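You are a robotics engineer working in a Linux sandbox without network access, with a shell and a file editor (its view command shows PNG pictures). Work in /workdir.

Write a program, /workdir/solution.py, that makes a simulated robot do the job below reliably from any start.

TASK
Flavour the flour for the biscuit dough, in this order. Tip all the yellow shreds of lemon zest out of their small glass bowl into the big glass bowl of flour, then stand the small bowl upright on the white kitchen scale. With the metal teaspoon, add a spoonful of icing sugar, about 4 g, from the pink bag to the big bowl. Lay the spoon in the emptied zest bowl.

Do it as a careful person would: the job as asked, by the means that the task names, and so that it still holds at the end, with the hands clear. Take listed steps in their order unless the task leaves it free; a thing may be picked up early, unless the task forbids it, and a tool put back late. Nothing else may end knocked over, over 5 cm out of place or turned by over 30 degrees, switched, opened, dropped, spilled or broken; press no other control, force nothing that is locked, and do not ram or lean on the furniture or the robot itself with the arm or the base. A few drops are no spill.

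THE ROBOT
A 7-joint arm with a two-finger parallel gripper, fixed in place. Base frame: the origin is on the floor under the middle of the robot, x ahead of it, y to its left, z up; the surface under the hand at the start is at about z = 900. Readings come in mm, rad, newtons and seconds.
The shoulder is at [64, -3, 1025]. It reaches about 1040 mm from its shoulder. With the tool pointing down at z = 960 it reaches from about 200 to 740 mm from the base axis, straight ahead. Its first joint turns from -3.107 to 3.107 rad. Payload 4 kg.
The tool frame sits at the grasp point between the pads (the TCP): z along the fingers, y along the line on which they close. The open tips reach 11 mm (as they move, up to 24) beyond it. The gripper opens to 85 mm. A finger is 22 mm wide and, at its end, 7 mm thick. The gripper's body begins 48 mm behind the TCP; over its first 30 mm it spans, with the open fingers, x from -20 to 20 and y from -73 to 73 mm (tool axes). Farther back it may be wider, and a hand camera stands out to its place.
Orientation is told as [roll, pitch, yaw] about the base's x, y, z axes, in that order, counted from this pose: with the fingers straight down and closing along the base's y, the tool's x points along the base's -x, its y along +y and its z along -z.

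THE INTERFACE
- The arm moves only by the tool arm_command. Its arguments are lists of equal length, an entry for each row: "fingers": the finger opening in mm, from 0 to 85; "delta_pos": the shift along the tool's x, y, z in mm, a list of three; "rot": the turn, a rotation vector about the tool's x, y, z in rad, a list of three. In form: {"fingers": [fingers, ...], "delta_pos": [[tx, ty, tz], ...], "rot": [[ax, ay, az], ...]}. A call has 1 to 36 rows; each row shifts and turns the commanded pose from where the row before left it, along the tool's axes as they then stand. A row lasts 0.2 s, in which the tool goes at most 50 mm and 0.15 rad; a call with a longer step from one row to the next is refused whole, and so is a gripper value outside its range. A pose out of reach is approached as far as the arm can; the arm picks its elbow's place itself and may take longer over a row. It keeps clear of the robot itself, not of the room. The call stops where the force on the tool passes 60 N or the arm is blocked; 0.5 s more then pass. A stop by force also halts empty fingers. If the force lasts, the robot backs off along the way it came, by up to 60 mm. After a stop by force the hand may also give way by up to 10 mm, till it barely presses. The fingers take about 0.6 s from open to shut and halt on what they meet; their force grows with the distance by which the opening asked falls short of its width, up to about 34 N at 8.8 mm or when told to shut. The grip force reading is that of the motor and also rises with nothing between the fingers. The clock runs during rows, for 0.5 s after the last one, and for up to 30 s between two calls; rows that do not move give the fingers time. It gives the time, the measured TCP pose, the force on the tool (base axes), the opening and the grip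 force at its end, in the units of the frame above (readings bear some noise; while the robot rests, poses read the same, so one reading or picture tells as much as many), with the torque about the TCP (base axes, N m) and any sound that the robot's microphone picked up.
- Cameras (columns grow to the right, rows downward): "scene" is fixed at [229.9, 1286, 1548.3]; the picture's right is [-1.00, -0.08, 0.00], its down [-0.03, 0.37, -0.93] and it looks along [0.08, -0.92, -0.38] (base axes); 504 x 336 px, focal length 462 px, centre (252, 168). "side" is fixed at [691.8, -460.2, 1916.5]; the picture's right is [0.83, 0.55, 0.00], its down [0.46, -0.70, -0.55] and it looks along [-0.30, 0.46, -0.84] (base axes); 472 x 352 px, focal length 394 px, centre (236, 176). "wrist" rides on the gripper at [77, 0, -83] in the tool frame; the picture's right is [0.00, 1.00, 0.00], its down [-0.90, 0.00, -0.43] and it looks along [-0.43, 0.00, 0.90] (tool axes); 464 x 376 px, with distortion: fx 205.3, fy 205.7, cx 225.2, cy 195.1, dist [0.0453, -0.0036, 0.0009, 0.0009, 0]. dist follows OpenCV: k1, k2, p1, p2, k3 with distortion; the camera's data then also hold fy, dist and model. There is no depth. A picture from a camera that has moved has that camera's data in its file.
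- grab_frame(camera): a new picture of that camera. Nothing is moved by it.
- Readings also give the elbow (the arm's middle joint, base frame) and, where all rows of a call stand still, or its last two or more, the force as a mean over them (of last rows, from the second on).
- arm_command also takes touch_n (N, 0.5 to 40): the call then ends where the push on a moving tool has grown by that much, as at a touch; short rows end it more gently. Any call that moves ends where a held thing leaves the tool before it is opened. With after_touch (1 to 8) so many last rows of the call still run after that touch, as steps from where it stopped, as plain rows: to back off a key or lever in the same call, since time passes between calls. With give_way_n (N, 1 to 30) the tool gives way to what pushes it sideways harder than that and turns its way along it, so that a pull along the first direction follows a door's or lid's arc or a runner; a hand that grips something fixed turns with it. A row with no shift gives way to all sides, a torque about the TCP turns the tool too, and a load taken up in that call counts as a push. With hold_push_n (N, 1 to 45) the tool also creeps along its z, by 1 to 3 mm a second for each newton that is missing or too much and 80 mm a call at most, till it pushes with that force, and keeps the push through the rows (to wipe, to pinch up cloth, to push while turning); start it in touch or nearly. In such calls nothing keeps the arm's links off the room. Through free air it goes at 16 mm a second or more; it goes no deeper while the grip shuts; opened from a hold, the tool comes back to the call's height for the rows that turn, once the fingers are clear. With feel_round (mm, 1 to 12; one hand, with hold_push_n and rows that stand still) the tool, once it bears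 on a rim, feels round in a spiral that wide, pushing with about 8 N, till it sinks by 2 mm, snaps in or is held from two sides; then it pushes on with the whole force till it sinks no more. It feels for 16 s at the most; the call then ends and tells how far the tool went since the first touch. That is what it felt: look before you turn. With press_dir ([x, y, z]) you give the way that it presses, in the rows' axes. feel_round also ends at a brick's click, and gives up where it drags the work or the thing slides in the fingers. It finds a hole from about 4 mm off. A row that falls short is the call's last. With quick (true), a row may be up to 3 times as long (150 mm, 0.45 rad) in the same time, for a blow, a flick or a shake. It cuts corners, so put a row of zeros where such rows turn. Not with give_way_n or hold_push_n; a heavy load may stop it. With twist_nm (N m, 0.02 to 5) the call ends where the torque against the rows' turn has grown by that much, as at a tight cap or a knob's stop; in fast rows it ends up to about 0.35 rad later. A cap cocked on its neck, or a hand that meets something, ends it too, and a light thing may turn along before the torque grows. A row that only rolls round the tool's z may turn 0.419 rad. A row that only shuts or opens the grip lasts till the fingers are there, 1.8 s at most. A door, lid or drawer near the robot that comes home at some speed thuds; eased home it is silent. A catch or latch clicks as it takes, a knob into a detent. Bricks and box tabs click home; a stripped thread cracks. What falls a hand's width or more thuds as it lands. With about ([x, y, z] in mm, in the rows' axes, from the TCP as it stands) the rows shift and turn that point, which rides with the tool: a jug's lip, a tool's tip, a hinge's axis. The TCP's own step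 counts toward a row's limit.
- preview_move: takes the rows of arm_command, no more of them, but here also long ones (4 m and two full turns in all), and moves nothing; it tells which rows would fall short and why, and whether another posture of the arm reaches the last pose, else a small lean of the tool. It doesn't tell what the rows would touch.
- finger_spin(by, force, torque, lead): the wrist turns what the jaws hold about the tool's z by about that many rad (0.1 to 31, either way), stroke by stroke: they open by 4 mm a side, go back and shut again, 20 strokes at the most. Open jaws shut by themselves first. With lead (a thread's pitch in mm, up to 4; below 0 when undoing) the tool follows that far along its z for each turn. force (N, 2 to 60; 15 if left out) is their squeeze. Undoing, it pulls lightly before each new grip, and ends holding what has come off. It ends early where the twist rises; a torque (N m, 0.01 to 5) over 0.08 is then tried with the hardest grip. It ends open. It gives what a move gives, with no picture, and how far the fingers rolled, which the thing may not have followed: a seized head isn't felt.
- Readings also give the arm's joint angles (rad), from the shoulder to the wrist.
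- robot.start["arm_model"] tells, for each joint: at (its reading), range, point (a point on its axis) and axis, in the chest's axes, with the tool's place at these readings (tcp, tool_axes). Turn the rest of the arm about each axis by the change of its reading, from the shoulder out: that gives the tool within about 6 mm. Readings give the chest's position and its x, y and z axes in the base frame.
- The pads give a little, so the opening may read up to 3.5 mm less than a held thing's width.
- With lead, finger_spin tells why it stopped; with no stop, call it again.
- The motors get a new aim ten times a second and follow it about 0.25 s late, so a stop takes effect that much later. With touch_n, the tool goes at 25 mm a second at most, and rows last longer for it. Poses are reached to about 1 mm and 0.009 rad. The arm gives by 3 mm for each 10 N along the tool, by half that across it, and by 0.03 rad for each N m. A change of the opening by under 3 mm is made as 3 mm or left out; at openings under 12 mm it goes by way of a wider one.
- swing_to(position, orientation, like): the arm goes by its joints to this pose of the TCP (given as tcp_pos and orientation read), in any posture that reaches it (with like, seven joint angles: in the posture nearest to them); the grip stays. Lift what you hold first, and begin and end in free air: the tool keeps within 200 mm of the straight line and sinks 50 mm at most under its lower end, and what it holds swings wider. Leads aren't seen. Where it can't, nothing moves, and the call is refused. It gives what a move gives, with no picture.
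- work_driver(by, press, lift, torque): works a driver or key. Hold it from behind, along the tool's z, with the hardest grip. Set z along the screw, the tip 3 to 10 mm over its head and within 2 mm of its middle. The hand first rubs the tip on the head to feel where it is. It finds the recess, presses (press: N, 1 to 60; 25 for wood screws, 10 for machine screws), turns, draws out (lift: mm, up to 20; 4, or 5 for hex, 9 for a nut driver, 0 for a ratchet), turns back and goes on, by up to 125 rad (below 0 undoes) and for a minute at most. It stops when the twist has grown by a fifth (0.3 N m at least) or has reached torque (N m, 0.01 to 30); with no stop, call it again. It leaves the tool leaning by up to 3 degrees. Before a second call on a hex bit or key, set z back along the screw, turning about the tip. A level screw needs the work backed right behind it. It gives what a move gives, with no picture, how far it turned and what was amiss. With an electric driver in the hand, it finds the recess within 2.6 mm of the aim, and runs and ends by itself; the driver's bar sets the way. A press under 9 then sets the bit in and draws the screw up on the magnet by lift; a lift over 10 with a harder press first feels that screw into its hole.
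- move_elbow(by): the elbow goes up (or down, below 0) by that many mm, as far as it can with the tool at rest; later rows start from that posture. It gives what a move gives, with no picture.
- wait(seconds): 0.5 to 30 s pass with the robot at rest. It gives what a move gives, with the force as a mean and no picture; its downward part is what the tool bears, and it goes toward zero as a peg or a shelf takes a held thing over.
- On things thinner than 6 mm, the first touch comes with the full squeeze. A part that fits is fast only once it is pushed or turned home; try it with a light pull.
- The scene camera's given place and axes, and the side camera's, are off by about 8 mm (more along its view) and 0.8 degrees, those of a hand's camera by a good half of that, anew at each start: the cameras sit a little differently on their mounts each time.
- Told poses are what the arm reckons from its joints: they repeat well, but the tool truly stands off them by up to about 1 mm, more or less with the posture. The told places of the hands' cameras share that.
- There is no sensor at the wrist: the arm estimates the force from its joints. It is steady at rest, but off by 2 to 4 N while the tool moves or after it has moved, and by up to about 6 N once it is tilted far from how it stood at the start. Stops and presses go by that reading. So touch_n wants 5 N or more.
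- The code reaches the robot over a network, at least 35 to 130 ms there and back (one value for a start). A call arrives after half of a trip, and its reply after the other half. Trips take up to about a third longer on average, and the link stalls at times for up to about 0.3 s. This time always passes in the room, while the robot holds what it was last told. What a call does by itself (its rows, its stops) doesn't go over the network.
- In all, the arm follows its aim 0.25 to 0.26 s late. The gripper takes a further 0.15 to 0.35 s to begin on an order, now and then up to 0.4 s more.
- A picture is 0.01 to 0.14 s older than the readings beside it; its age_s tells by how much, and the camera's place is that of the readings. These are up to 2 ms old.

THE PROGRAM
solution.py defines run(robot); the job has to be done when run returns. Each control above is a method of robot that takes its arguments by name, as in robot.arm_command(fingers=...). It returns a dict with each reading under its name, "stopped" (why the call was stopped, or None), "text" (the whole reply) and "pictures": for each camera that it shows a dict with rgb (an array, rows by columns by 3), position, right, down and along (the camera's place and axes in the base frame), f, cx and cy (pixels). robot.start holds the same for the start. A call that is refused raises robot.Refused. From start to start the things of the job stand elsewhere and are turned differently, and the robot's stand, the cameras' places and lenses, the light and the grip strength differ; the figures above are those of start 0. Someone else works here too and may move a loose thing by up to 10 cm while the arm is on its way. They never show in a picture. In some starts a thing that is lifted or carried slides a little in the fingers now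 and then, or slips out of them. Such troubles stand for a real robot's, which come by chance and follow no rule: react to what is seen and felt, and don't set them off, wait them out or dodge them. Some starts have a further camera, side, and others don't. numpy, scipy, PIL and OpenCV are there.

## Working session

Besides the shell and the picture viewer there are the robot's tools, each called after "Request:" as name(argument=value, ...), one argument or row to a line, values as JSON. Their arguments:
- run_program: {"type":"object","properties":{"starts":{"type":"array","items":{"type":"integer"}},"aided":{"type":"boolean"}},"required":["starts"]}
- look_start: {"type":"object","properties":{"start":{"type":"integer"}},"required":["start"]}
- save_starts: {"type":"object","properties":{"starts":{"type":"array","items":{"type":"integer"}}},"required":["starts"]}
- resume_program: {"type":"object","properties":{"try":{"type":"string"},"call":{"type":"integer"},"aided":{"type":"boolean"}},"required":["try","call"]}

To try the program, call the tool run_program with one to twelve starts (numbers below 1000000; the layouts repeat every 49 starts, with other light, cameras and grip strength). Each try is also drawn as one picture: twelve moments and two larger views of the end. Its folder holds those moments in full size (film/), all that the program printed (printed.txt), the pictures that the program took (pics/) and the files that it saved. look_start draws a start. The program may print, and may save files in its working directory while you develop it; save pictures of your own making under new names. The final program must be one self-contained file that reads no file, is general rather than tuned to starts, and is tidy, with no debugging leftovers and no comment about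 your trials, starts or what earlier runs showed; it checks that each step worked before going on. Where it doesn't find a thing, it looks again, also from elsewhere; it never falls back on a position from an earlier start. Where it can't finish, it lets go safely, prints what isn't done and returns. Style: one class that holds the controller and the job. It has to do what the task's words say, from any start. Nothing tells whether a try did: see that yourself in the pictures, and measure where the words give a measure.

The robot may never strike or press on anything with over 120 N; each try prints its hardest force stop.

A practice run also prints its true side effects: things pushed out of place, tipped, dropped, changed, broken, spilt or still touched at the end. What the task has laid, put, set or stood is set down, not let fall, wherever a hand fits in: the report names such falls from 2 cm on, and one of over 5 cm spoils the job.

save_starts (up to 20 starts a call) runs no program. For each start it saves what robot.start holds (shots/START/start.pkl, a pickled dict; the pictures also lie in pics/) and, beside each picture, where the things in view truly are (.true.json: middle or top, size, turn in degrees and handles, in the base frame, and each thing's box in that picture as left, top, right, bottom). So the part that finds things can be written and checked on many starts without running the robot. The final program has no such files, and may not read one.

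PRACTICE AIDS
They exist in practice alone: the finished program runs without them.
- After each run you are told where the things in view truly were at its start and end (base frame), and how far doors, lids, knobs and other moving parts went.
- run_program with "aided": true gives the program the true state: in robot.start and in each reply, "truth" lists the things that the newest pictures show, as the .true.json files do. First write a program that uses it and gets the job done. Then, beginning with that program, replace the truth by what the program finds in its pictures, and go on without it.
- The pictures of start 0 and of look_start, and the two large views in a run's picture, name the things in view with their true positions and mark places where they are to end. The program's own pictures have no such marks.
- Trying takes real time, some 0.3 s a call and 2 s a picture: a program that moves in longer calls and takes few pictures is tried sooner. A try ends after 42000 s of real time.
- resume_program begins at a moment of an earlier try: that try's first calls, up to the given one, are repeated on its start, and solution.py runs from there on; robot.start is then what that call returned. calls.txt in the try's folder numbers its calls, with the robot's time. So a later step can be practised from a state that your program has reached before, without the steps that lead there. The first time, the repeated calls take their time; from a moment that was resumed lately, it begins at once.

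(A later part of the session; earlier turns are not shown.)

View /workdir/v/m.png

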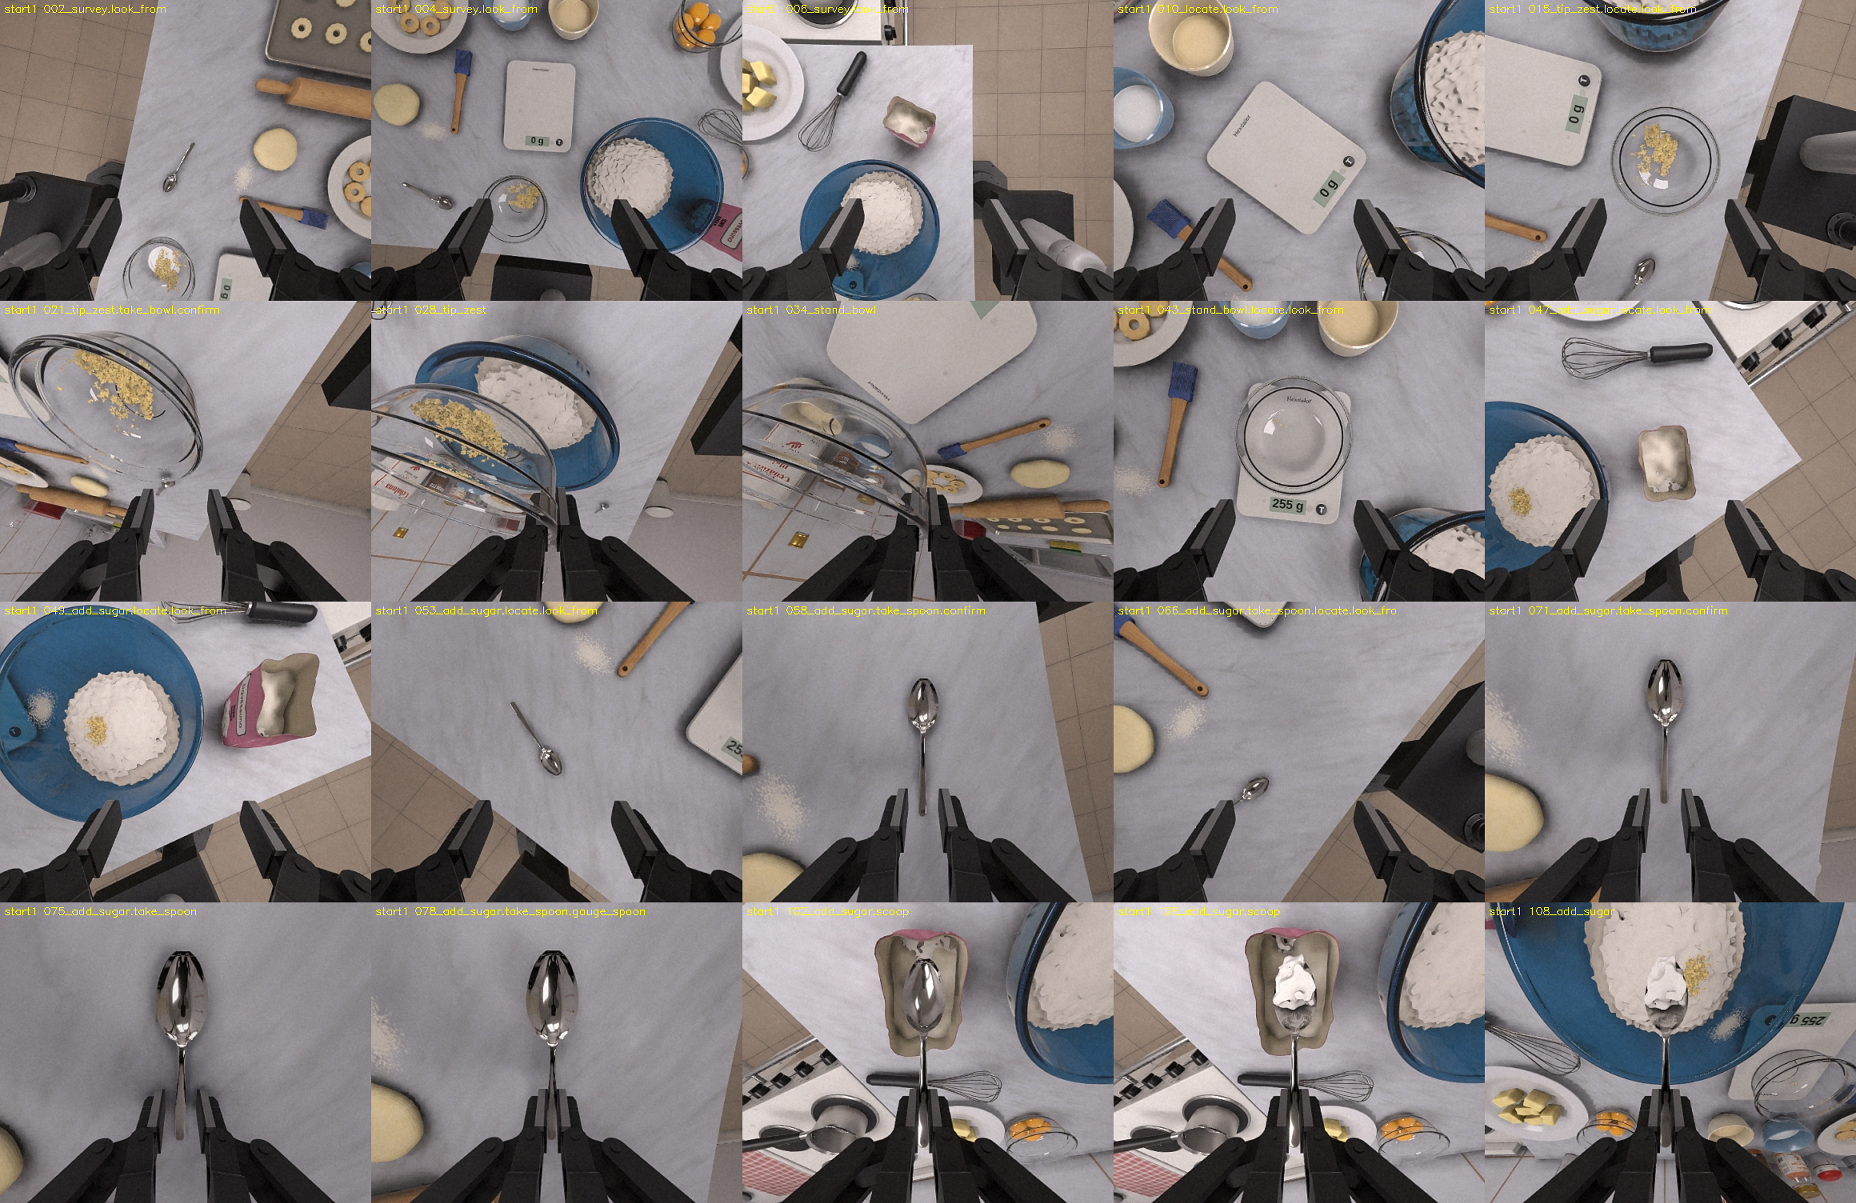

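```bash
cd /workdir && ls && ls runs && cat src/head.py src/arm.py
```

```text
cal.py
dev.py
fake.py
fix0_4.npy
fix10_3.npy
fix10_6.npy
geo.py
kin.py
lib.py
mont.py
p1.py
p2.py
p3.py
p4.py
p5.py
p6.py
p7.py
p8.py
p9.py
pics
runs
shots
show.py
show2.py
solution.py
src
start0
tab.py
v
var.py
z.py
004_start0
005_start10
006_start0
007_start0
008_start0
009_start0
010_start0
011_start0
012_start0
013_start0
014_start0
015_start0
016_start0
017_start0
018_start1
018_start2
018_start3
018_start4
"""Tips the lemon zest into the flour, stands its bowl on the scale, adds a spoonful of icing
sugar and lays the spoon in the emptied bowl.

Lengths are in mm, angles in degrees (joints in rad), poses are 4 x 4 matrices in the base frame.
"""
from itertools import product
from types import SimpleNamespace

import cv2
import numpy as np
from scipy.optimize import least_squares, minimize
from scipy.spatial.transform import Rotation


def shift(x=0.0, y=0.0, z=0.0):
    pose = np.eye(4)
    pose[:3, 3] = x, y, z
    return pose


def turn(axis, degrees):
    pose = np.eye(4)
    pose[:3, :3] = Rotation.from_euler(axis, degrees, degrees=True).as_matrix()
    return pose


def stand(x, y, z, heading=0.0, pitch=0.0, roll=0.0):
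    return shift(x, y, z) @ turn("ZYX", [heading, pitch, roll])


def heading_of(pose):
    return np.degrees(np.arctan2(pose[1, 0], pose[0, 0]))


def apart(one, other):
    """The distance and the angle between two poses."""
    twist = Rotation.from_matrix(one[:3, :3].T @ other[:3, :3])
    return np.linalg.norm(one[:3, 3] - other[:3, 3]), np.degrees(twist.magnitude())


def between(starts, goals, step, angle):
    """Evenly spaced poses from each start to its goal, no more than step and angle apart."""
    offset = goals[:, :3, 3] - starts[:, :3, 3]
    twist = Rotation.from_matrix(starts[:, :3, :3].transpose(0, 2, 1) @ goals[:, :3, :3]).as_rotvec()
    count = int(np.ceil(max(1, np.linalg.norm(offset, axis=1).max() / step,
                            np.degrees(np.linalg.norm(twist, axis=1).max()) / angle)))
    for part in np.arange(1, count + 1) / count:
        poses = starts.copy()
        poses[:, :3, 3] += part * offset
        poses[:, :3, :3] = starts[:, :3, :3] @ Rotation.from_rotvec(part * twist).as_matrix()
        yield poses


# The hand.
READ_ZERO = np.diag([-1.0, 1.0, -1.0])      # the tool's axes where the orientation reads zero
DOWN = np.diag([1.0, -1.0, -1.0, 1.0])      # fingers down, camera towards +x
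CAMERA = shift(77, 0, -83) @ turn("y", -25.5)
FINGER_HEEL = shift(-11, 0, 24)             # the fingertips' corner away from the camera
HAND_BALLS = np.array([[0, 35, -58, 22], [0, -35, -58, 22], [0, 0, -80, 38], [0, 0, -122, 42],
                       [80, 10, -99, 25], [80, -10, -99, 25], [56, 25, -152, 28], [56, -25, -152, 28],
                       [0, 0, -190, 48], [0, 0, -250, 52], [0, 0, -310, 65]], float)
MAST = (-60.0, 172.0, 45.0, 3000.0)         # x, y, radius, top

# The things.
COUNTER = 900.0
BIG_RADIUS, BIG_HEIGHT = 130.5, 118.0
BOWL_RADIUS, BOWL_HEIGHT = 75.0, 65.0
SCALE_HEIGHT = 18.0
BAG_RADIUS, BAG_HEIGHT = 56.0, 145.0

# The zest bowl's frame sits in the middle of its rim, with the pouring lip towards +x.
BOWL_GRIP = shift(0, 70, -8) @ turn("x", -13) @ turn("y", -30) @ turn("z", 180) @ DOWN
# The spoon's frame sits in the middle of its hollow, level with its edge, with the tip towards +x.
SPOON_EDGE = 10.5
SPOON_LEAN = 15.0
SUGAR_WANTED = (3.4, 4.8)


class Baker:
    """The arm's controller, the hand camera's finders and the job."""

    def __init__(self, robot):
        self.robot = robot
        self.reading = robot.start
        self.pose = self.measured()
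        self.opening = 85.0
        self.read_model(robot.start["arm_model"], np.array(robot.start["chest position"]))
        self.views = []
        self.mounting = np.zeros(6)
        self.big = self.bowl = self.scale = self.spoon = self.bag = None
        self.spare_place = None
        self.held = None
        self.spoon_grip = None
        self.dip = 80.0

    # ---- Kinematics and planning ----

    def read_model(self, model, chest):
        self.rest = np.array(model["at"])
        self.low, self.high = np.array(model["range"]).T
        self.points = np.array(model["point"]) + chest
        self.axes = np.array(model["axis"]) / np.linalg.norm(model["axis"], axis=1)[:, None]
        self.twists = np.zeros((7, 4, 4))
        for twist, point, axis in zip(self.twists, self.points, self.axes):
            twist[:3, :3] = np.cross(np.eye(3), axis)
            twist[:3, 3] = np.cross(point, axis)
        self.tool = shift(*(np.array(model["tcp"]) + chest))
        self.tool[:3, :3] = Rotation.from_matrix(np.transpose(model["tool_axes"])).as_matrix()

    def forward(self, joints):
        """For rows of joint angles: the tool's poses and the joints' points and axes."""
        chain = np.tile(np.eye(4), (len(joints), 1, 1))
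        points, axes = [], []
        for k, twist in enumerate(self.twists):
            points.append(chain[:, :3, :3] @ self.points[k] + chain[:, :3, 3])
            axes.append(chain[:, :3, :3] @ self.axes[k])
            angle = (joints[:, k] - self.rest[k])[:, None, None]
            chain = chain @ (np.eye(4) + np.sin(angle) * twist + (1 - np.cos(angle)) * (twist @ twist))
        return chain @ self.tool, np.stack(points, 1), np.stack(axes, 1)

    def inverse(self, joints, goals, rounds, ease=0.0, size=6):
        """Least-motion steps towards the goals (their positions alone with size 3).

        With ease the spare freedom is used to back off the joints' limits.
        """
        for _ in range(rounds):
            poses, points, axes = self.forward(joints)
            twist = Rotation.from_matrix(goals[:, :3, :3] @ poses[:, :3, :3].transpose(0, 2, 1))
            error = np.c_[(goals[:, :3, 3] - poses[:, :3, 3]) / 400, twist.as_rotvec()][:, :size]
            gains = np.dstack([np.cross(axes, poses[:, None, :3, 3] - points) / 400, axes])[..., :size]
            relief = ease * (np.clip(joints, self.low + 0.4, self.high - 0.4) - joints)
            rest = error - np.einsum("nji,nj->ni", gains, relief)
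            normal = gains.transpose(0, 2, 1) @ gains + 5e-4 * np.eye(size)
            change = relief + (gains @ np.linalg.solve(normal, rest[..., None]))[..., 0]
            change /= np.maximum(1, np.abs(change).max(1, keepdims=True) / 0.3)
            joints = np.clip(joints + change, self.low, self.high)
        return joints, np.abs(error).max(1), points

    def room(self, poses, points, things):
        """The least gap between the hand or arm and the upright cylinders in things."""
        hand = np.einsum("nij,kj->nki", poses[:, :3, :3], HAND_BALLS[:, :3]) + poses[:, None, :3, 3]
        shoulder, elbow, wrist = points[:, 1], points[:, 3], points[:, 5]
        arm = np.stack([(shoulder + elbow) / 2, elbow, (elbow + wrist) / 2], 1)
        balls, radii = np.concatenate([hand, arm], 1), np.r_[HAND_BALLS[:, 3], 55, 65, 50]
        gap = balls[..., 2] - COUNTER - 25
        for x, y, radius, top in [MAST, *things]:
            beside = np.hypot(balls[..., 0] - x, balls[..., 1] - y) - radius
            gap = np.minimum(gap, np.hypot(np.maximum(beside, 0), np.maximum(balls[..., 2] - top, 0)))
        return (gap - radii).min(1)

    def obstacles(self, but=None):
        sizes = {"big": (BIG_RADIUS, BIG_HEIGHT), "bag": (BAG_RADIUS, BAG_HEIGHT),
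                 "bowl": (BOWL_RADIUS, BOWL_HEIGHT)}
        return [(*place[:2, 3], radius, place[2, 3] + height) for name, (radius, height) in sizes.items()
                if name not in (but, self.held) and (place := getattr(self, name)) is not None]

    def plan(self, ways, swing, but=None):
        """Picks the best of ways, each (cost, poses, choice), that the arm can follow.

        With swing the arm may begin in any posture, else it goes on from where it is.
        Gives the way's poses, its choice and the posture to begin in.
        """
        keys = np.array([([] if swing else [self.pose]) + poses for _, poses, _ in ways])
        now = np.array(self.reading["joint angles"])
        if swing:
            seeds = np.array([[0.8 * elbow, 0.6, elbow, 1.4, 0, 1.2, roll]
                              for elbow in (0, -0.6, 0.6, -1.2, 1.2) for roll in (-2, 0, 2)])
            way = np.repeat(np.arange(len(ways)), len(seeds))
            joints = np.tile(seeds, (len(ways), 1))
            joints[:, 0] += np.arctan2(keys[way, 0, 1, 3], keys[way, 0, 0, 3] - self.points[0, 0])
            joints = self.inverse(joints, keys[way, 0], 25, ease=0.3)[0]
        else:
            way = np.arange(len(ways))
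            joints = np.tile(now, (len(ways), 1))
        first = joints
        cost = np.array([cost for cost, _, _ in ways])[way] + 0.04 * np.abs(first - now).sum(1)
        strain = np.zeros(len(way))
        things = self.obstacles(but)
        path = [keys[:, 0]] if swing else []
        for k in range(1, keys.shape[1]):
            path += between(keys[:, k - 1], keys[:, k], 45, 9)
        for poses in path:
            after, miss, points = self.inverse(joints, poses[way], 4)
            slack = np.minimum(after - self.low, self.high - after)
            slack[:, 3] = np.minimum(slack[:, 3], after[:, 3] - 0.15)
            slack, gap = slack.min(1), self.room(poses[way], points, things)
            strain = np.maximum(strain, 8 * np.maximum(0.25 - slack, 0) + np.maximum(25 - gap, 0) / 10
                                + 0.25 * np.abs(after[:, 2]) + np.maximum(1300 - points[:, 3, 2], 0) / 200)
            cost += 0.04 * np.abs(after - joints).sum(1)
            good = (miss < 4e-3) & (slack > 0.06) & (gap > 2)
            if not good.any():
                raise RuntimeError("the arm has no way to do that")
            way, joints, first, cost, strain = way[good], after[good], first[good], cost[good], strain[good]
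        best = np.argmin(cost + strain)
        return ways[way[best]][1], ways[way[best]][2], first[best]

    # ---- Motion ----

    def measured(self):
        pose = shift(*self.reading["tcp_pos"])
        pose[:3, :3] = Rotation.from_euler("xyz", self.reading["orientation"]).as_matrix() @ READ_ZERO
        return pose

    def move(self, *goals, step=35.0, angle=7.0, **options):
        """Goes through the goals in straight lines. True if a touch that was asked for ended it."""
        path = [self.pose]
        for goal in goals:
            path += [poses[0] for poses in between(path[-1][None], goal[None], step, angle)]
        for k in range(0, len(path) - 1, 36):
            part = path[k:k + 37]
            rows = np.linalg.inv(part[:-1]) @ np.array(part[1:])
            self.reading = self.robot.arm_command(
                fingers=[self.opening] * len(rows), delta_pos=rows[:, :3, 3].tolist(),
                rot=Rotation.from_matrix(rows[:, :3, :3]).as_rotvec().tolist(), **options)
            actual, why = self.measured(), self.reading["stopped"] or ""
            if "as much as was asked" in why:
                self.pose = min(part, key=lambda pose: apart(pose, actual)[0]).copy()
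                self.pose[:3, 3] = actual[:3, 3]
                return True
            if why or "out of reach" in self.reading["text"]:
                self.pose = actual
                raise RuntimeError(why or "a pose was out of reach")
            self.pose = part[-1].copy()
            if apart(self.pose, actual)[0] > 2:
                self.pose[:3, 3] = actual[:3, 3]
        return False

    def fingers(self, opening):
        self.opening = float(opening)
        self.move(self.pose, self.pose, self.pose)
        return self.reading["width"]

    def stages(self, start, goal, depth=0):
        """Postures on the way to goal, between which the tool keeps high and near the straight line."""
        parts = np.linspace(0, 1, 9)[:, None]
        track = self.forward(start + parts * (goal - start))[0][:, :3, 3]
        off = track - (track[0] + parts * (track[-1] - track[0]))
        if depth > 3 or (off[:, 2].min() > -15 and np.linalg.norm(off, axis=1).max() < 120):
            return [goal]
        target = shift(*(track[4, :2] - off[4, :2] / 2), max(track[0, 2], track[-1, 2]))
        middle = self.inverse((start + goal)[None] / 2, target[None], 12, ease=0.2, size=3)[0][0]
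        return self.stages(start, middle, depth + 1) + self.stages(middle, goal, depth + 1)

    def climb(self, joints, height):
        """Postures that raise the tool straight to height, letting it lean as suits the joints."""
        x, y, z = self.forward(joints[None])[0][0, :3, 3]
        postures = [joints]
        for level in np.linspace(z, max(z, height), int(max(0, height - z) // 25) + 1)[1:]:
            postures.append(self.inverse(postures[-1][None], shift(x, y, level)[None], 4, ease=0.05, size=3)[0][0])
        return np.array(postures)

    def rise(self, height):
        self.move(*self.forward(self.climb(np.array(self.reading["joint angles"]), height))[0][1:])

    def swing(self, joints, goal):
        """Goes by the joints to a pose in free air; where that is refused, rows follow the same way."""
        try:
            self.reading = self.robot.swing_to(
                position=goal[:3, 3].tolist(), like=joints.tolist(),
                orientation=Rotation.from_matrix(goal[:3, :3] @ READ_ZERO).as_euler("xyz").tolist())
        except self.robot.Refused:
            self.move(*self.forward(np.linspace(self.reading["joint angles"], joints, 13)[1:-1])[0], goal)
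            return
        self.pose = goal if apart(goal, self.measured())[0] < 3 else self.measured()
        if self.reading["stopped"]:
            raise RuntimeError(self.reading["stopped"])

    def begin(self, ways, but=None):
        """Goes over everything to the first pose of the best way; gives that way's choice."""
        poses, choice, posture = self.plan(ways, swing=True, but=but)
        height = COUNTER + (300 if self.held else 220)
        self.rise(height)
        descent = self.climb(posture, height)[::-1]
        goals = [*self.forward(descent)[0][:-1], poses[0]]
        stages = self.stages(np.array(self.reading["joint angles"]), descent[0])
        for joints, goal in zip(stages, [*self.forward(np.array(stages))[0][:-1], goals[0]]):
            self.swing(joints, goal)
        self.move(*goals[1:])
        return choice

    def look_from(self, x, y, z, yaws=range(-90, 91, 30), leans=(0, 12)):
        """A picture from the camera at that place, looking down; yaws count from the way outward."""
        outward = np.degrees(np.arctan2(y, x))
        self.begin([(lean / 20, [stand(x, y, z, outward + yaw, lean) @ DOWN @ np.linalg.inv(CAMERA)], None)
                    for yaw, lean in product(yaws, leans)])
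        return self.snap()
```

```bash
cd /workdir && cat src/job.py src/aided.py cal.py
```

```text
    # ---- The zest ----

    @staticmethod
    def bowl_pose(x, y, foot, heading):
        return stand(x, y, foot + BOWL_HEIGHT, heading) @ BOWL_GRIP

    def pour_pose(self, heading, tilt, rise=0.0):
        """The lip stays over the middle of the big bowl, higher while the small bowl hangs below it."""
        lip = COUNTER + BIG_HEIGHT + 57 + 0.8 * max(0, 60 - tilt) + rise
        return stand(*self.big[:2, 3], lip, heading, tilt) @ shift(-BOWL_RADIUS) @ BOWL_GRIP

    def pour_way(self, x, y, heading, pouring):
        high = COUNTER + BIG_HEIGHT + 40
        over = self.pour_pose(pouring, 0) @ np.linalg.inv(BOWL_GRIP)
        halfway = self.bowl_pose(*(over[:2, 3] + (x, y)) / 2, high, (heading + pouring) / 2)
        return [self.bowl_pose(x, y, high, heading), halfway,
                *(self.pour_pose(pouring, tilt) for tilt in (0, 20, 40, 60, 80, 100, 120, 136))]

    def take_bowl(self):
        """Takes the zest bowl by its rim, from a side that lets the arm pour; gives both headings."""
        for _ in range(5):
            x, y, foot = self.bowl[:3, 3]
            ways = []
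            for heading in range(45, 346, 15):
                grasp = self.bowl_pose(x, y, foot, heading)
                for pouring in range(45, 136, 15):
                    poses = [shift(z=60) @ grasp, grasp, *self.pour_way(x, y, heading, pouring)]
                    ways.append((abs(heading - 100) / 300, poses, (heading, pouring)))
            self.fingers(42)
            heading, pouring = self.begin(ways, but="bowl")
            if not self.confirm("bowl", 15):
                continue
            grasp = self.bowl_pose(*self.bowl[:3, 3], heading)
            self.move(shift(z=35) @ grasp)
            if self.move(grasp, step=5, touch_n=8):
                self.withdraw(40)
                self.locate("bowl")
                continue
            if 3 < self.fingers(0) < 12:
                self.held = "bowl"
                self.move(shift(z=15) @ self.pose, step=5)
                self.check_grip()
                return heading, pouring
            self.fingers(42)
            self.withdraw(55)
            self.locate("bowl")
        raise RuntimeError("the zest bowl could not be gripped")

    def check_grip(self):
        if self.reading["width"] < 1.2:
            raise RuntimeError(f"the {self.held} left the fingers")

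    def tip_zest(self):
        self.locate("bowl")
        self.spare_place = self.bowl
        heading, pouring = self.take_bowl()
        poses = self.pour_way(*self.bowl[:2, 3], heading, pouring)
        self.move(poses[0], step=20)
        self.check_grip()
        self.move(*poses[1:3], step=25, angle=5)
        self.check_grip()
        self.snap()
        self.move(*poses[3:], angle=4)
        shake = [self.pour_pose(pouring, 136, rise) for rise in (35, 35, -10, -10) * 3 + (0,)]
        self.move(*shake, step=60, quick=True)
        self.move(*poses[-2:1:-1])
        self.check_grip()

    def stand_bowl(self):
        x, y, top = self.scale[:3, 3]
        here = self.pose @ np.linalg.inv(BOWL_GRIP)
        start, high = heading_of(here), COUNTER + BIG_HEIGHT + 35
        ways = [(abs(change) / 200, [self.bowl_pose(*(here[:2, 3] + (x, y)) / 2, high, start + change / 2),
                                     self.bowl_pose(x, y, high, start + change),
                                     self.bowl_pose(x, y, top, start + change)], None)
                for change in range(-60, 121, 15)]
        poses = self.plan(ways, swing=False)[0]
        self.move(*poses[:2], step=25)
        self.check_grip()
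        self.snap()
        self.move(shift(z=22) @ poses[2], step=20)
        if not self.move(shift(z=-12) @ poses[2], step=2, touch_n=5):
            raise RuntimeError("the bowl did not meet the scale")
        self.let_go(34)
        self.bowl = shift(x, y, top)
        self.withdraw(55)
        self.locate("bowl")

    def withdraw(self, height):
        self.move(shift(z=height) @ self.pose, step=12)

    def let_go(self, opening):
        self.fingers(opening)
        self.held = None

    # ---- The spoon ----

    @staticmethod
    def spoon_hold(lean):
        """The tool in the frame of the lying spoon, with the fingertips just on the counter."""
        heel = shift(-84, 0, max(0, -22 * np.sin(np.radians(lean))) - SPOON_EDGE)
        return heel @ turn("y", -lean) @ DOWN @ np.linalg.inv(FINGER_HEEL)

    def take_spoon(self):
        for _ in range(6):
            ways = []
            for lean in (SPOON_LEAN, 0, -15):
                grasp = self.spoon @ self.spoon_hold(lean)
                ways.append(((SPOON_LEAN - lean) / 4, [shift(z=45) @ grasp, grasp], lean))
            self.fingers(24)
            lean = self.begin(ways)
            if not self.confirm("spoon", 15):
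                continue
            grasp = self.spoon @ self.spoon_hold(lean)
            self.move(shift(z=9) @ grasp, step=15)
            self.move(shift(z=-5) @ grasp, step=1.5, touch_n=5)
            if abs(self.pose[2, 3] - grasp[2, 3]) < 3.5:
                self.move(shift(z=0.5) @ self.pose)
                self.snap()
                if self.fingers(0) > 5:
                    self.held = "spoon"
                    self.spoon_grip = self.spoon_hold(lean)
                    self.move(shift(z=35) @ self.pose, step=8)
                    self.check_grip()
                    self.gauge_spoon()
                    return lean
                self.fingers(24)
            self.withdraw(35)
            self.locate("spoon")
        raise RuntimeError("the spoon could not be gripped")

    def set_spoon_down(self):
        """Lays the spoon where the zest bowl stood, turned so that it is easy to take again."""
        ways = []
        for heading in (-105, -90, -75, 75, 90, 105):
            spoon = stand(*self.spare_place[:2, 3], COUNTER + SPOON_EDGE, heading) @ shift(47)
            rest = spoon @ self.spoon_grip
            ways.append((0, [shift(z=45) @ rest, rest, spoon @ self.spoon_hold(SPOON_LEAN)], spoon))
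        self.spoon = self.begin(ways)
        self.move(shift(z=10) @ self.spoon @ self.spoon_grip, step=15)
        self.move(shift(z=-1) @ self.spoon @ self.spoon_grip, step=1.5, touch_n=5)
        self.let_go(24)
        self.withdraw(40)

    def spoon_pose(self, place, heading, ahead, height, pitch, roll=0.0):
        """The tool's pose that puts the spoon's hollow ahead of place and height over its foot."""
        return stand(*place[:3, 3], heading) @ stand(ahead, 0, height, 0, pitch, roll) @ self.spoon_grip

    def scoop_way(self, heading, level, dip):
        """In steeply, forward through the sugar, then out as flat as the bag's rear edge allows."""
        keys = [(0, 185, 68), (-3, 115, 70), (0, dip + 3, 70)]
        for height in np.linspace(dip, 155, 9):
            pitch = np.interp(height, (60, 80, 100, 110, 140, 155), (61, 53, 43, 36, 10, 2))
            keys.append((np.interp(height, (80, 155), (22, 10)), height, max(pitch, level)))
        return [self.spoon_pose(self.bag, heading, *key) for key in keys]

    def carry_way(self, heading, level, tipping):
        middle = shift(*(self.bag[:3, 3] + self.big[:3, 3]) / 2)
        return [self.spoon_pose(self.bag, heading, 8, 175, level),
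                self.spoon_pose(middle, (heading + tipping) / 2, 0, 175, level),
                *(self.spoon_pose(self.big, tipping, 0, height, pitch)
                  for height, pitch in ((165, level), (135, 30), (122, 50), (122, 76)))]

    def scoop(self):
        ways = []
        for side, skew, level in product((0, 180), (0, -10, 10, -20, 20), (5, 15, 25)):
            heading = heading_of(self.bag) + side + skew
            scoop = [self.spoon_pose(self.bag, heading, 0, 250, 40), *self.scoop_way(heading, level, self.dip)]
            ways += [(abs(skew) / 15 + level / 30 + abs(change) / 200,
                      scoop + self.carry_way(heading, level, heading + change), (side + skew, level))
                     for change in (-60, 0, 60)]
        offset, level = self.begin(ways, but="bag")
        self.gauge_spoon()
        heading = heading_of(self.bag) + offset
        for _ in range(8):
            poses = self.scoop_way(heading, level, self.dip)
            self.move(shift(z=25) @ poses[-1], poses[-1], step=20)
            empty = self.snap()
            self.move(poses[0], step=20)
            self.move(poses[1], step=15, angle=4)
            self.move(*poses[2:], step=5, angle=2.5)
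            self.check_grip()
            grams = self.weigh(empty, self.snap())
            if SUGAR_WANTED[0] <= grams <= SUGAR_WANTED[1]:
                return heading, level
        raise RuntimeError("no fitting spoonful came out of the bag")

    def add_sugar(self):
        self.locate("bag")
        self.locate("spoon")
        if self.take_spoon() != SPOON_LEAN:
            self.set_spoon_down()
            self.take_spoon()
        heading, level = self.scoop()
        ways = [(abs(change) / 200, self.carry_way(heading, level, heading + change), None)
                for change in range(-105, 106, 15)]
        poses = self.plan(ways, swing=False, but="bag")[0]
        self.move(*poses[:3], step=14, angle=3)
        self.check_grip()
        self.snap()
        self.move(*poses[3:], step=10, angle=4)
        self.move(shift(z=20) @ self.pose, self.pose, shift(z=20) @ self.pose, self.pose)
        self.move(*poses[-2:1:-1])
        self.snap()

    def lay_spoon(self):
        ways = []
        for heading in range(0, 360, 15):
            for roll in (0, -12, 12, -24, 24):
                rest = self.spoon_pose(self.bowl, heading, 23, 24, 33, roll)
                ways.append((abs(roll) / 20, [shift(z=75) @ rest, rest], (heading, roll)))
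        heading, roll = self.begin(ways, but="bowl")
        self.gauge_spoon()
        rest = self.spoon_pose(self.bowl, heading, 23, 24, 33, roll)
        self.move(shift(z=15) @ rest, step=15)
        self.move(rest, step=2, touch_n=5)
        self.snap()
        self.let_go(30)
        self.snap()
        self.withdraw(65)
        self.locate("bowl")

    # ---- The job ----

    def work(self):
        self.survey()
        self.locate("scale")
        self.tip_zest()
        self.stand_bowl()
        self.add_sugar()
        self.lay_spoon()
        self.rise(1190)


def run(robot):
    Baker(robot).work()


# ================= development only =================
import pickle, inspect, time
NAMES = dict(big='glass mixing bowl', bowl='zest bowl', scale='kitchen scale pan', spoon='teaspoon', bag='bag of icing sugar')
class Spy:
    def __init__(s, robot):
        s.r = robot; s.start = robot.start; s.Refused = robot.Refused; s.truth = {}; s.n = 0; s.note(robot.start)
    def note(s, r):
        for t in r.get('truth') or []: s.truth[t['name']] = t
    def who(s):
        return '/'.join(f.function for f in inspect.stack()[2:8][::-1] if f.function not in ('run', '<module>', 'work', '_run_code', '_run_module_code', 'run_path', 'call'))
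    def __getattr__(s, k):
        def call(**kw):
            s.n += 1
            try: r = getattr(s.r, k)(**kw)
            except s.Refused as e:
                print(s.n, k, 'REFUSED', e, np.round(kw.get('like', 0), 2), s.who()); raise
            s.note(r)
            if k != 'grab_frame':
                s.last = r
                print(s.n, k[:5], 't%.0f' % r['t'], np.round(r['tcp_pos']), 'F', r['contact_force'], 'w', r['width'], 'q', np.round(r['joint angles'], 2), ('like ' + str(np.round(kw['like'], 2))) if 'like' in kw and np.abs(np.array(kw['like']) - r['joint angles']).max() > 0.2 else '', (r['stopped'] or '')[:60], r.get('sound', ''), s.who())
            else:
                name = '%03d_%s' % (s.n, s.who().replace('/snap', '').replace('/', '.'))
                pickle.dump(dict(pic=r['pictures'][kw['camera']], truth=r.get('truth'), reading={k: v for k, v in s.last.items() if k not in ('truth', 'pictures')}), open(name + '.pkl', 'wb'))
            return r
        return call
def true_pose(t, name):
    if name == 'scale': return stand(*t['top'], t['yaw'])
    if name == 'spoon': return stand(*t['centre'][:2], COUNTER + SPOON_EDGE, t['yaw']) @ shift(47)
    return stand(*t['centre'][:2], t['foot_top_z'][0] if name == 'bowl' else COUNTER, t['yaw'])
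class Aided(Baker):
    def snap(self):
        return self.robot.grab_frame(camera='wrist')
    def true(self, name): return true_pose(self.robot.truth[NAMES[name]], name)
    def survey(self):
        self.look_from(430, 380, 1310, [60]); self.look_from(560, 60, 1330, [0]); self.look_from(430, -260, 1330, [-60])
        for n in NAMES: setattr(self, n, self.true(n))
    def locate(self, name):
        x, y, z = getattr(self, name)[:3, 3]
        k = min(1, 680 / np.hypot(x, y))
        self.opening = 85.0; self.move(self.pose)
        self.look_from(x * k, y * k, dict(bowl=1190, scale=1190, spoon=1170, bag=1230)[name])
        setattr(self, name, self.true(name))
        if name == 'bag':
            o = np.array([x, y]) * (1 - 110 / np.hypot(x, y))
            self.look_from(x - 20, y + 130, 1220, leans=(0, 12))
    def confirm(self, name, tol):
        self.snap()
        old = getattr(self, name); setattr(self, name, self.true(name))
        d = np.linalg.norm((old - getattr(self, name))[:2, 3])
        print('confirm', name, d, self.robot.truth[NAMES[name]])
        return d < tol
    def gauge_spoon(self):
        self.snap()
        t = self.robot.truth['teaspoon']; c = np.array(t['centre']); h = np.array(t['handles'][0])
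        pitch = np.degrees(np.arcsin(np.clip((h[2] - c[2]) / 20, -1, 1)))
        S = self.measured() @ np.linalg.inv(self.spoon_grip) @ shift(-47, 0, -3.5)
        print('spoon in hand: off', (c - S[:3, 3]).round(1), 'true', t, 'believed tilt', np.degrees(np.arccos(S[2, 2])).round(1), 'yaw', heading_of(S).round(1))
    def weigh(self, a, b): return 4.0
def run(robot):
    Aided(Spy(robot)).work()
import numpy as np, cv2, time
from scipy.optimize import least_squares
from scipy.spatial.transform import Rotation as Rot
from geo import *
TOP=900.
class View:
    def __init__(s,pic,fix=np.zeros(6)):
        s.rgb=pic['rgb']; s.p0=np.array(pic['position'],float)
        s.A0=Rot.from_matrix(np.array([pic['right'],pic['down'],pic['along']]).T).as_matrix()
        s.K=np.array([[pic['f'],0,pic['cx']],[0,pic.get('fy',pic['f']),pic['cy']],[0,0,1]])
        s.dist=np.array(pic.get('dist',np.zeros(5)),float); s.correct(fix)
    def correct(s,fix):
        s.p=s.p0+s.A0@fix[:3]; s.A=s.A0@Rot.from_rotvec(fix[3:]).as_matrix()
    def pixels(s,P):
        d=(np.asarray(P,float)-s.p)@s.A; z=np.maximum(d[...,2],1e-3)
        x,y=np.clip(d[...,0]/z,-2,2),np.clip(d[...,1]/z,-2,2)
        k1,k2,p1,p2,k3=s.dist; r2=x*x+y*y; k=1+r2*(k1+r2*(k2+r2*k3))
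        return np.stack([s.K[0,2]+s.K[0,0]*(x*k+2*p1*x*y+p2*(r2+2*x*x)),s.K[1,2]+s.K[1,1]*(y*k+p1*(r2+2*y*y)+2*p2*x*y)],-1)
    def rays(s,uv):
        n=cv2.undistortPoints(np.array(uv,float).reshape(-1,1,2),s.K,s.dist).reshape(-1,2)
        return np.c_[n,np.ones(len(n))]
    def on_level(s,uv,z):
        d=s.rays(uv)@s.A.T
        return s.p+d*((z-s.p[2])/d[:,2])[:,None]
    def sample(s,P,img=None):
        m=s.pixels(P).astype(np.float32)
        return cv2.remap(s.rgb if img is None else img,m[...,0],m[...,1],cv2.INTER_LINEAR)
RES=1.5
X,Y=np.meshgrid(np.arange(150,950,RES),np.arange(-600,750,RES),indexing='ij')
G=np.stack([X,Y,np.full_like(X,TOP)],-1)
def veins(v):
    o=v.sample(G,v.rgb.astype(np.float32))
    g=np.log(o.mean(-1)+5)
    h=cv2.GaussianBlur(g,(0,0),1.0)-cv2.GaussianBlur(g,(0,0),4)
    far=np.linalg.norm(G-v.p,axis=-1)
    bad=(np.abs(h)>0.035)|(o.min(-1)<50)|(o.max(-1)>250)|(far>2.0*(v.p[2]-TOP))
    ok=cv2.dilate(bad.astype(np.uint8),np.ones((9,9),np.uint8))==0
    return (h*ok).astype(np.float32),ok
def pairs(views,half=16,reach=10):
    maps=[veins(v) for v in views]; out=[]
    cover=[cv2.blur(ok.astype(np.float32),(2*half+1,)*2)>0.75 for h,ok in maps]
    m=half+reach
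    for i in range(len(views)):
        for j in range(i):
            both=(cover[i]&cover[j])[m:-m:half,m:-m:half]
            for a,b in np.argwhere(both)*half+m:
                c=cv2.matchTemplate(maps[j][0][a-m:a+m+1,b-m:b+m+1],maps[i][0][a-half:a+half+1,b-half:b+half+1],cv2.TM_CCOEFF_NORMED)
                u,w=np.unravel_index(c.argmax(),c.shape)
                if c[u,w]<0.5 or min(u,w)==0 or max(u,w)==2*reach: continue
                n=c[u-1:u+2,w-1:w+2]
                gr=np.array([n[2,1]-n[0,1],n[1,2]-n[1,0]])/2
                xy=(n[2,2]+n[0,0]-n[0,2]-n[2,0])/4
                H=-np.array([[n[2,1]+n[0,1]-2*n[1,1],xy],[xy,n[1,2]+n[1,0]-2*n[1,1]]])
                if np.linalg.eigvalsh(H)[0]<0.01: continue
                d=(np.array([u,w])-reach+np.linalg.solve(H,gr))*RES
                out.append((i,j,views[i].rays(views[i].pixels(G[a,b]))[0],views[j].rays(views[j].pixels(G[a,b]+[*d,0]))[0]))
    return out
def solve(views,M,x0):
    I,J,ri,rj=(np.array(x) for x in zip(*M))
    P0=np.array([v.p0 for v in views]); A0=np.array([v.A0 for v in views])
    def hit(x,k,r):
        p=(P0+A0@x[:3])[k]; d=np.einsum('nij,nj->ni',(A0@Rot.from_rotvec(x[3:]).as_matrix())[k],r)
        return p[:,:2]+d[:,:2]*((TOP-p[:,2])/d[:,2])[:,None]
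    def res(x): return np.r_[(hit(x,I,ri)-hit(x,J,rj)).ravel(),x[:3]/4,x[3:]/0.008]
    x=x0
    for f in (4,1): x=least_squares(res,x,loss='cauchy',f_scale=f,x_scale=[1,1,1,.003,.003,.003]).x
    e=np.linalg.norm(res(x)[:-6].reshape(-1,2),axis=1)
    return x,e
def calibrate(views,verbose=True):
    x=np.zeros(6)
    for it in range(2):
        M=pairs(views); x,e=solve(views,M,x)
        for v in views: v.correct(x)
        if verbose: print(len(M),x[:3].round(2),np.degrees(x[3:]).round(2),np.median(e).round(2),(e<1.5).mean().round(2))
    return x
if __name__=='__main__':
    for d,s,ns in (('runs/005_start10/',10,['over','zest0','zest1','spoon0','spoon1','scale0']),('runs/005_start10/',10,['over','zest0','spoon0']),('runs/004_start0/',0,['bag0','bag1','bag2','bag3'])):
        t=time.time()
        V=[View(load(d+n+'.pkl')['pic']) for n in ns]+[View(load(f'shots/{s}/start.pkl')['pictures']['wrist'])]
        x=calibrate(V); print(time.time()-t); np.save(f'fix{s}_{len(ns)}.npy',x)
```

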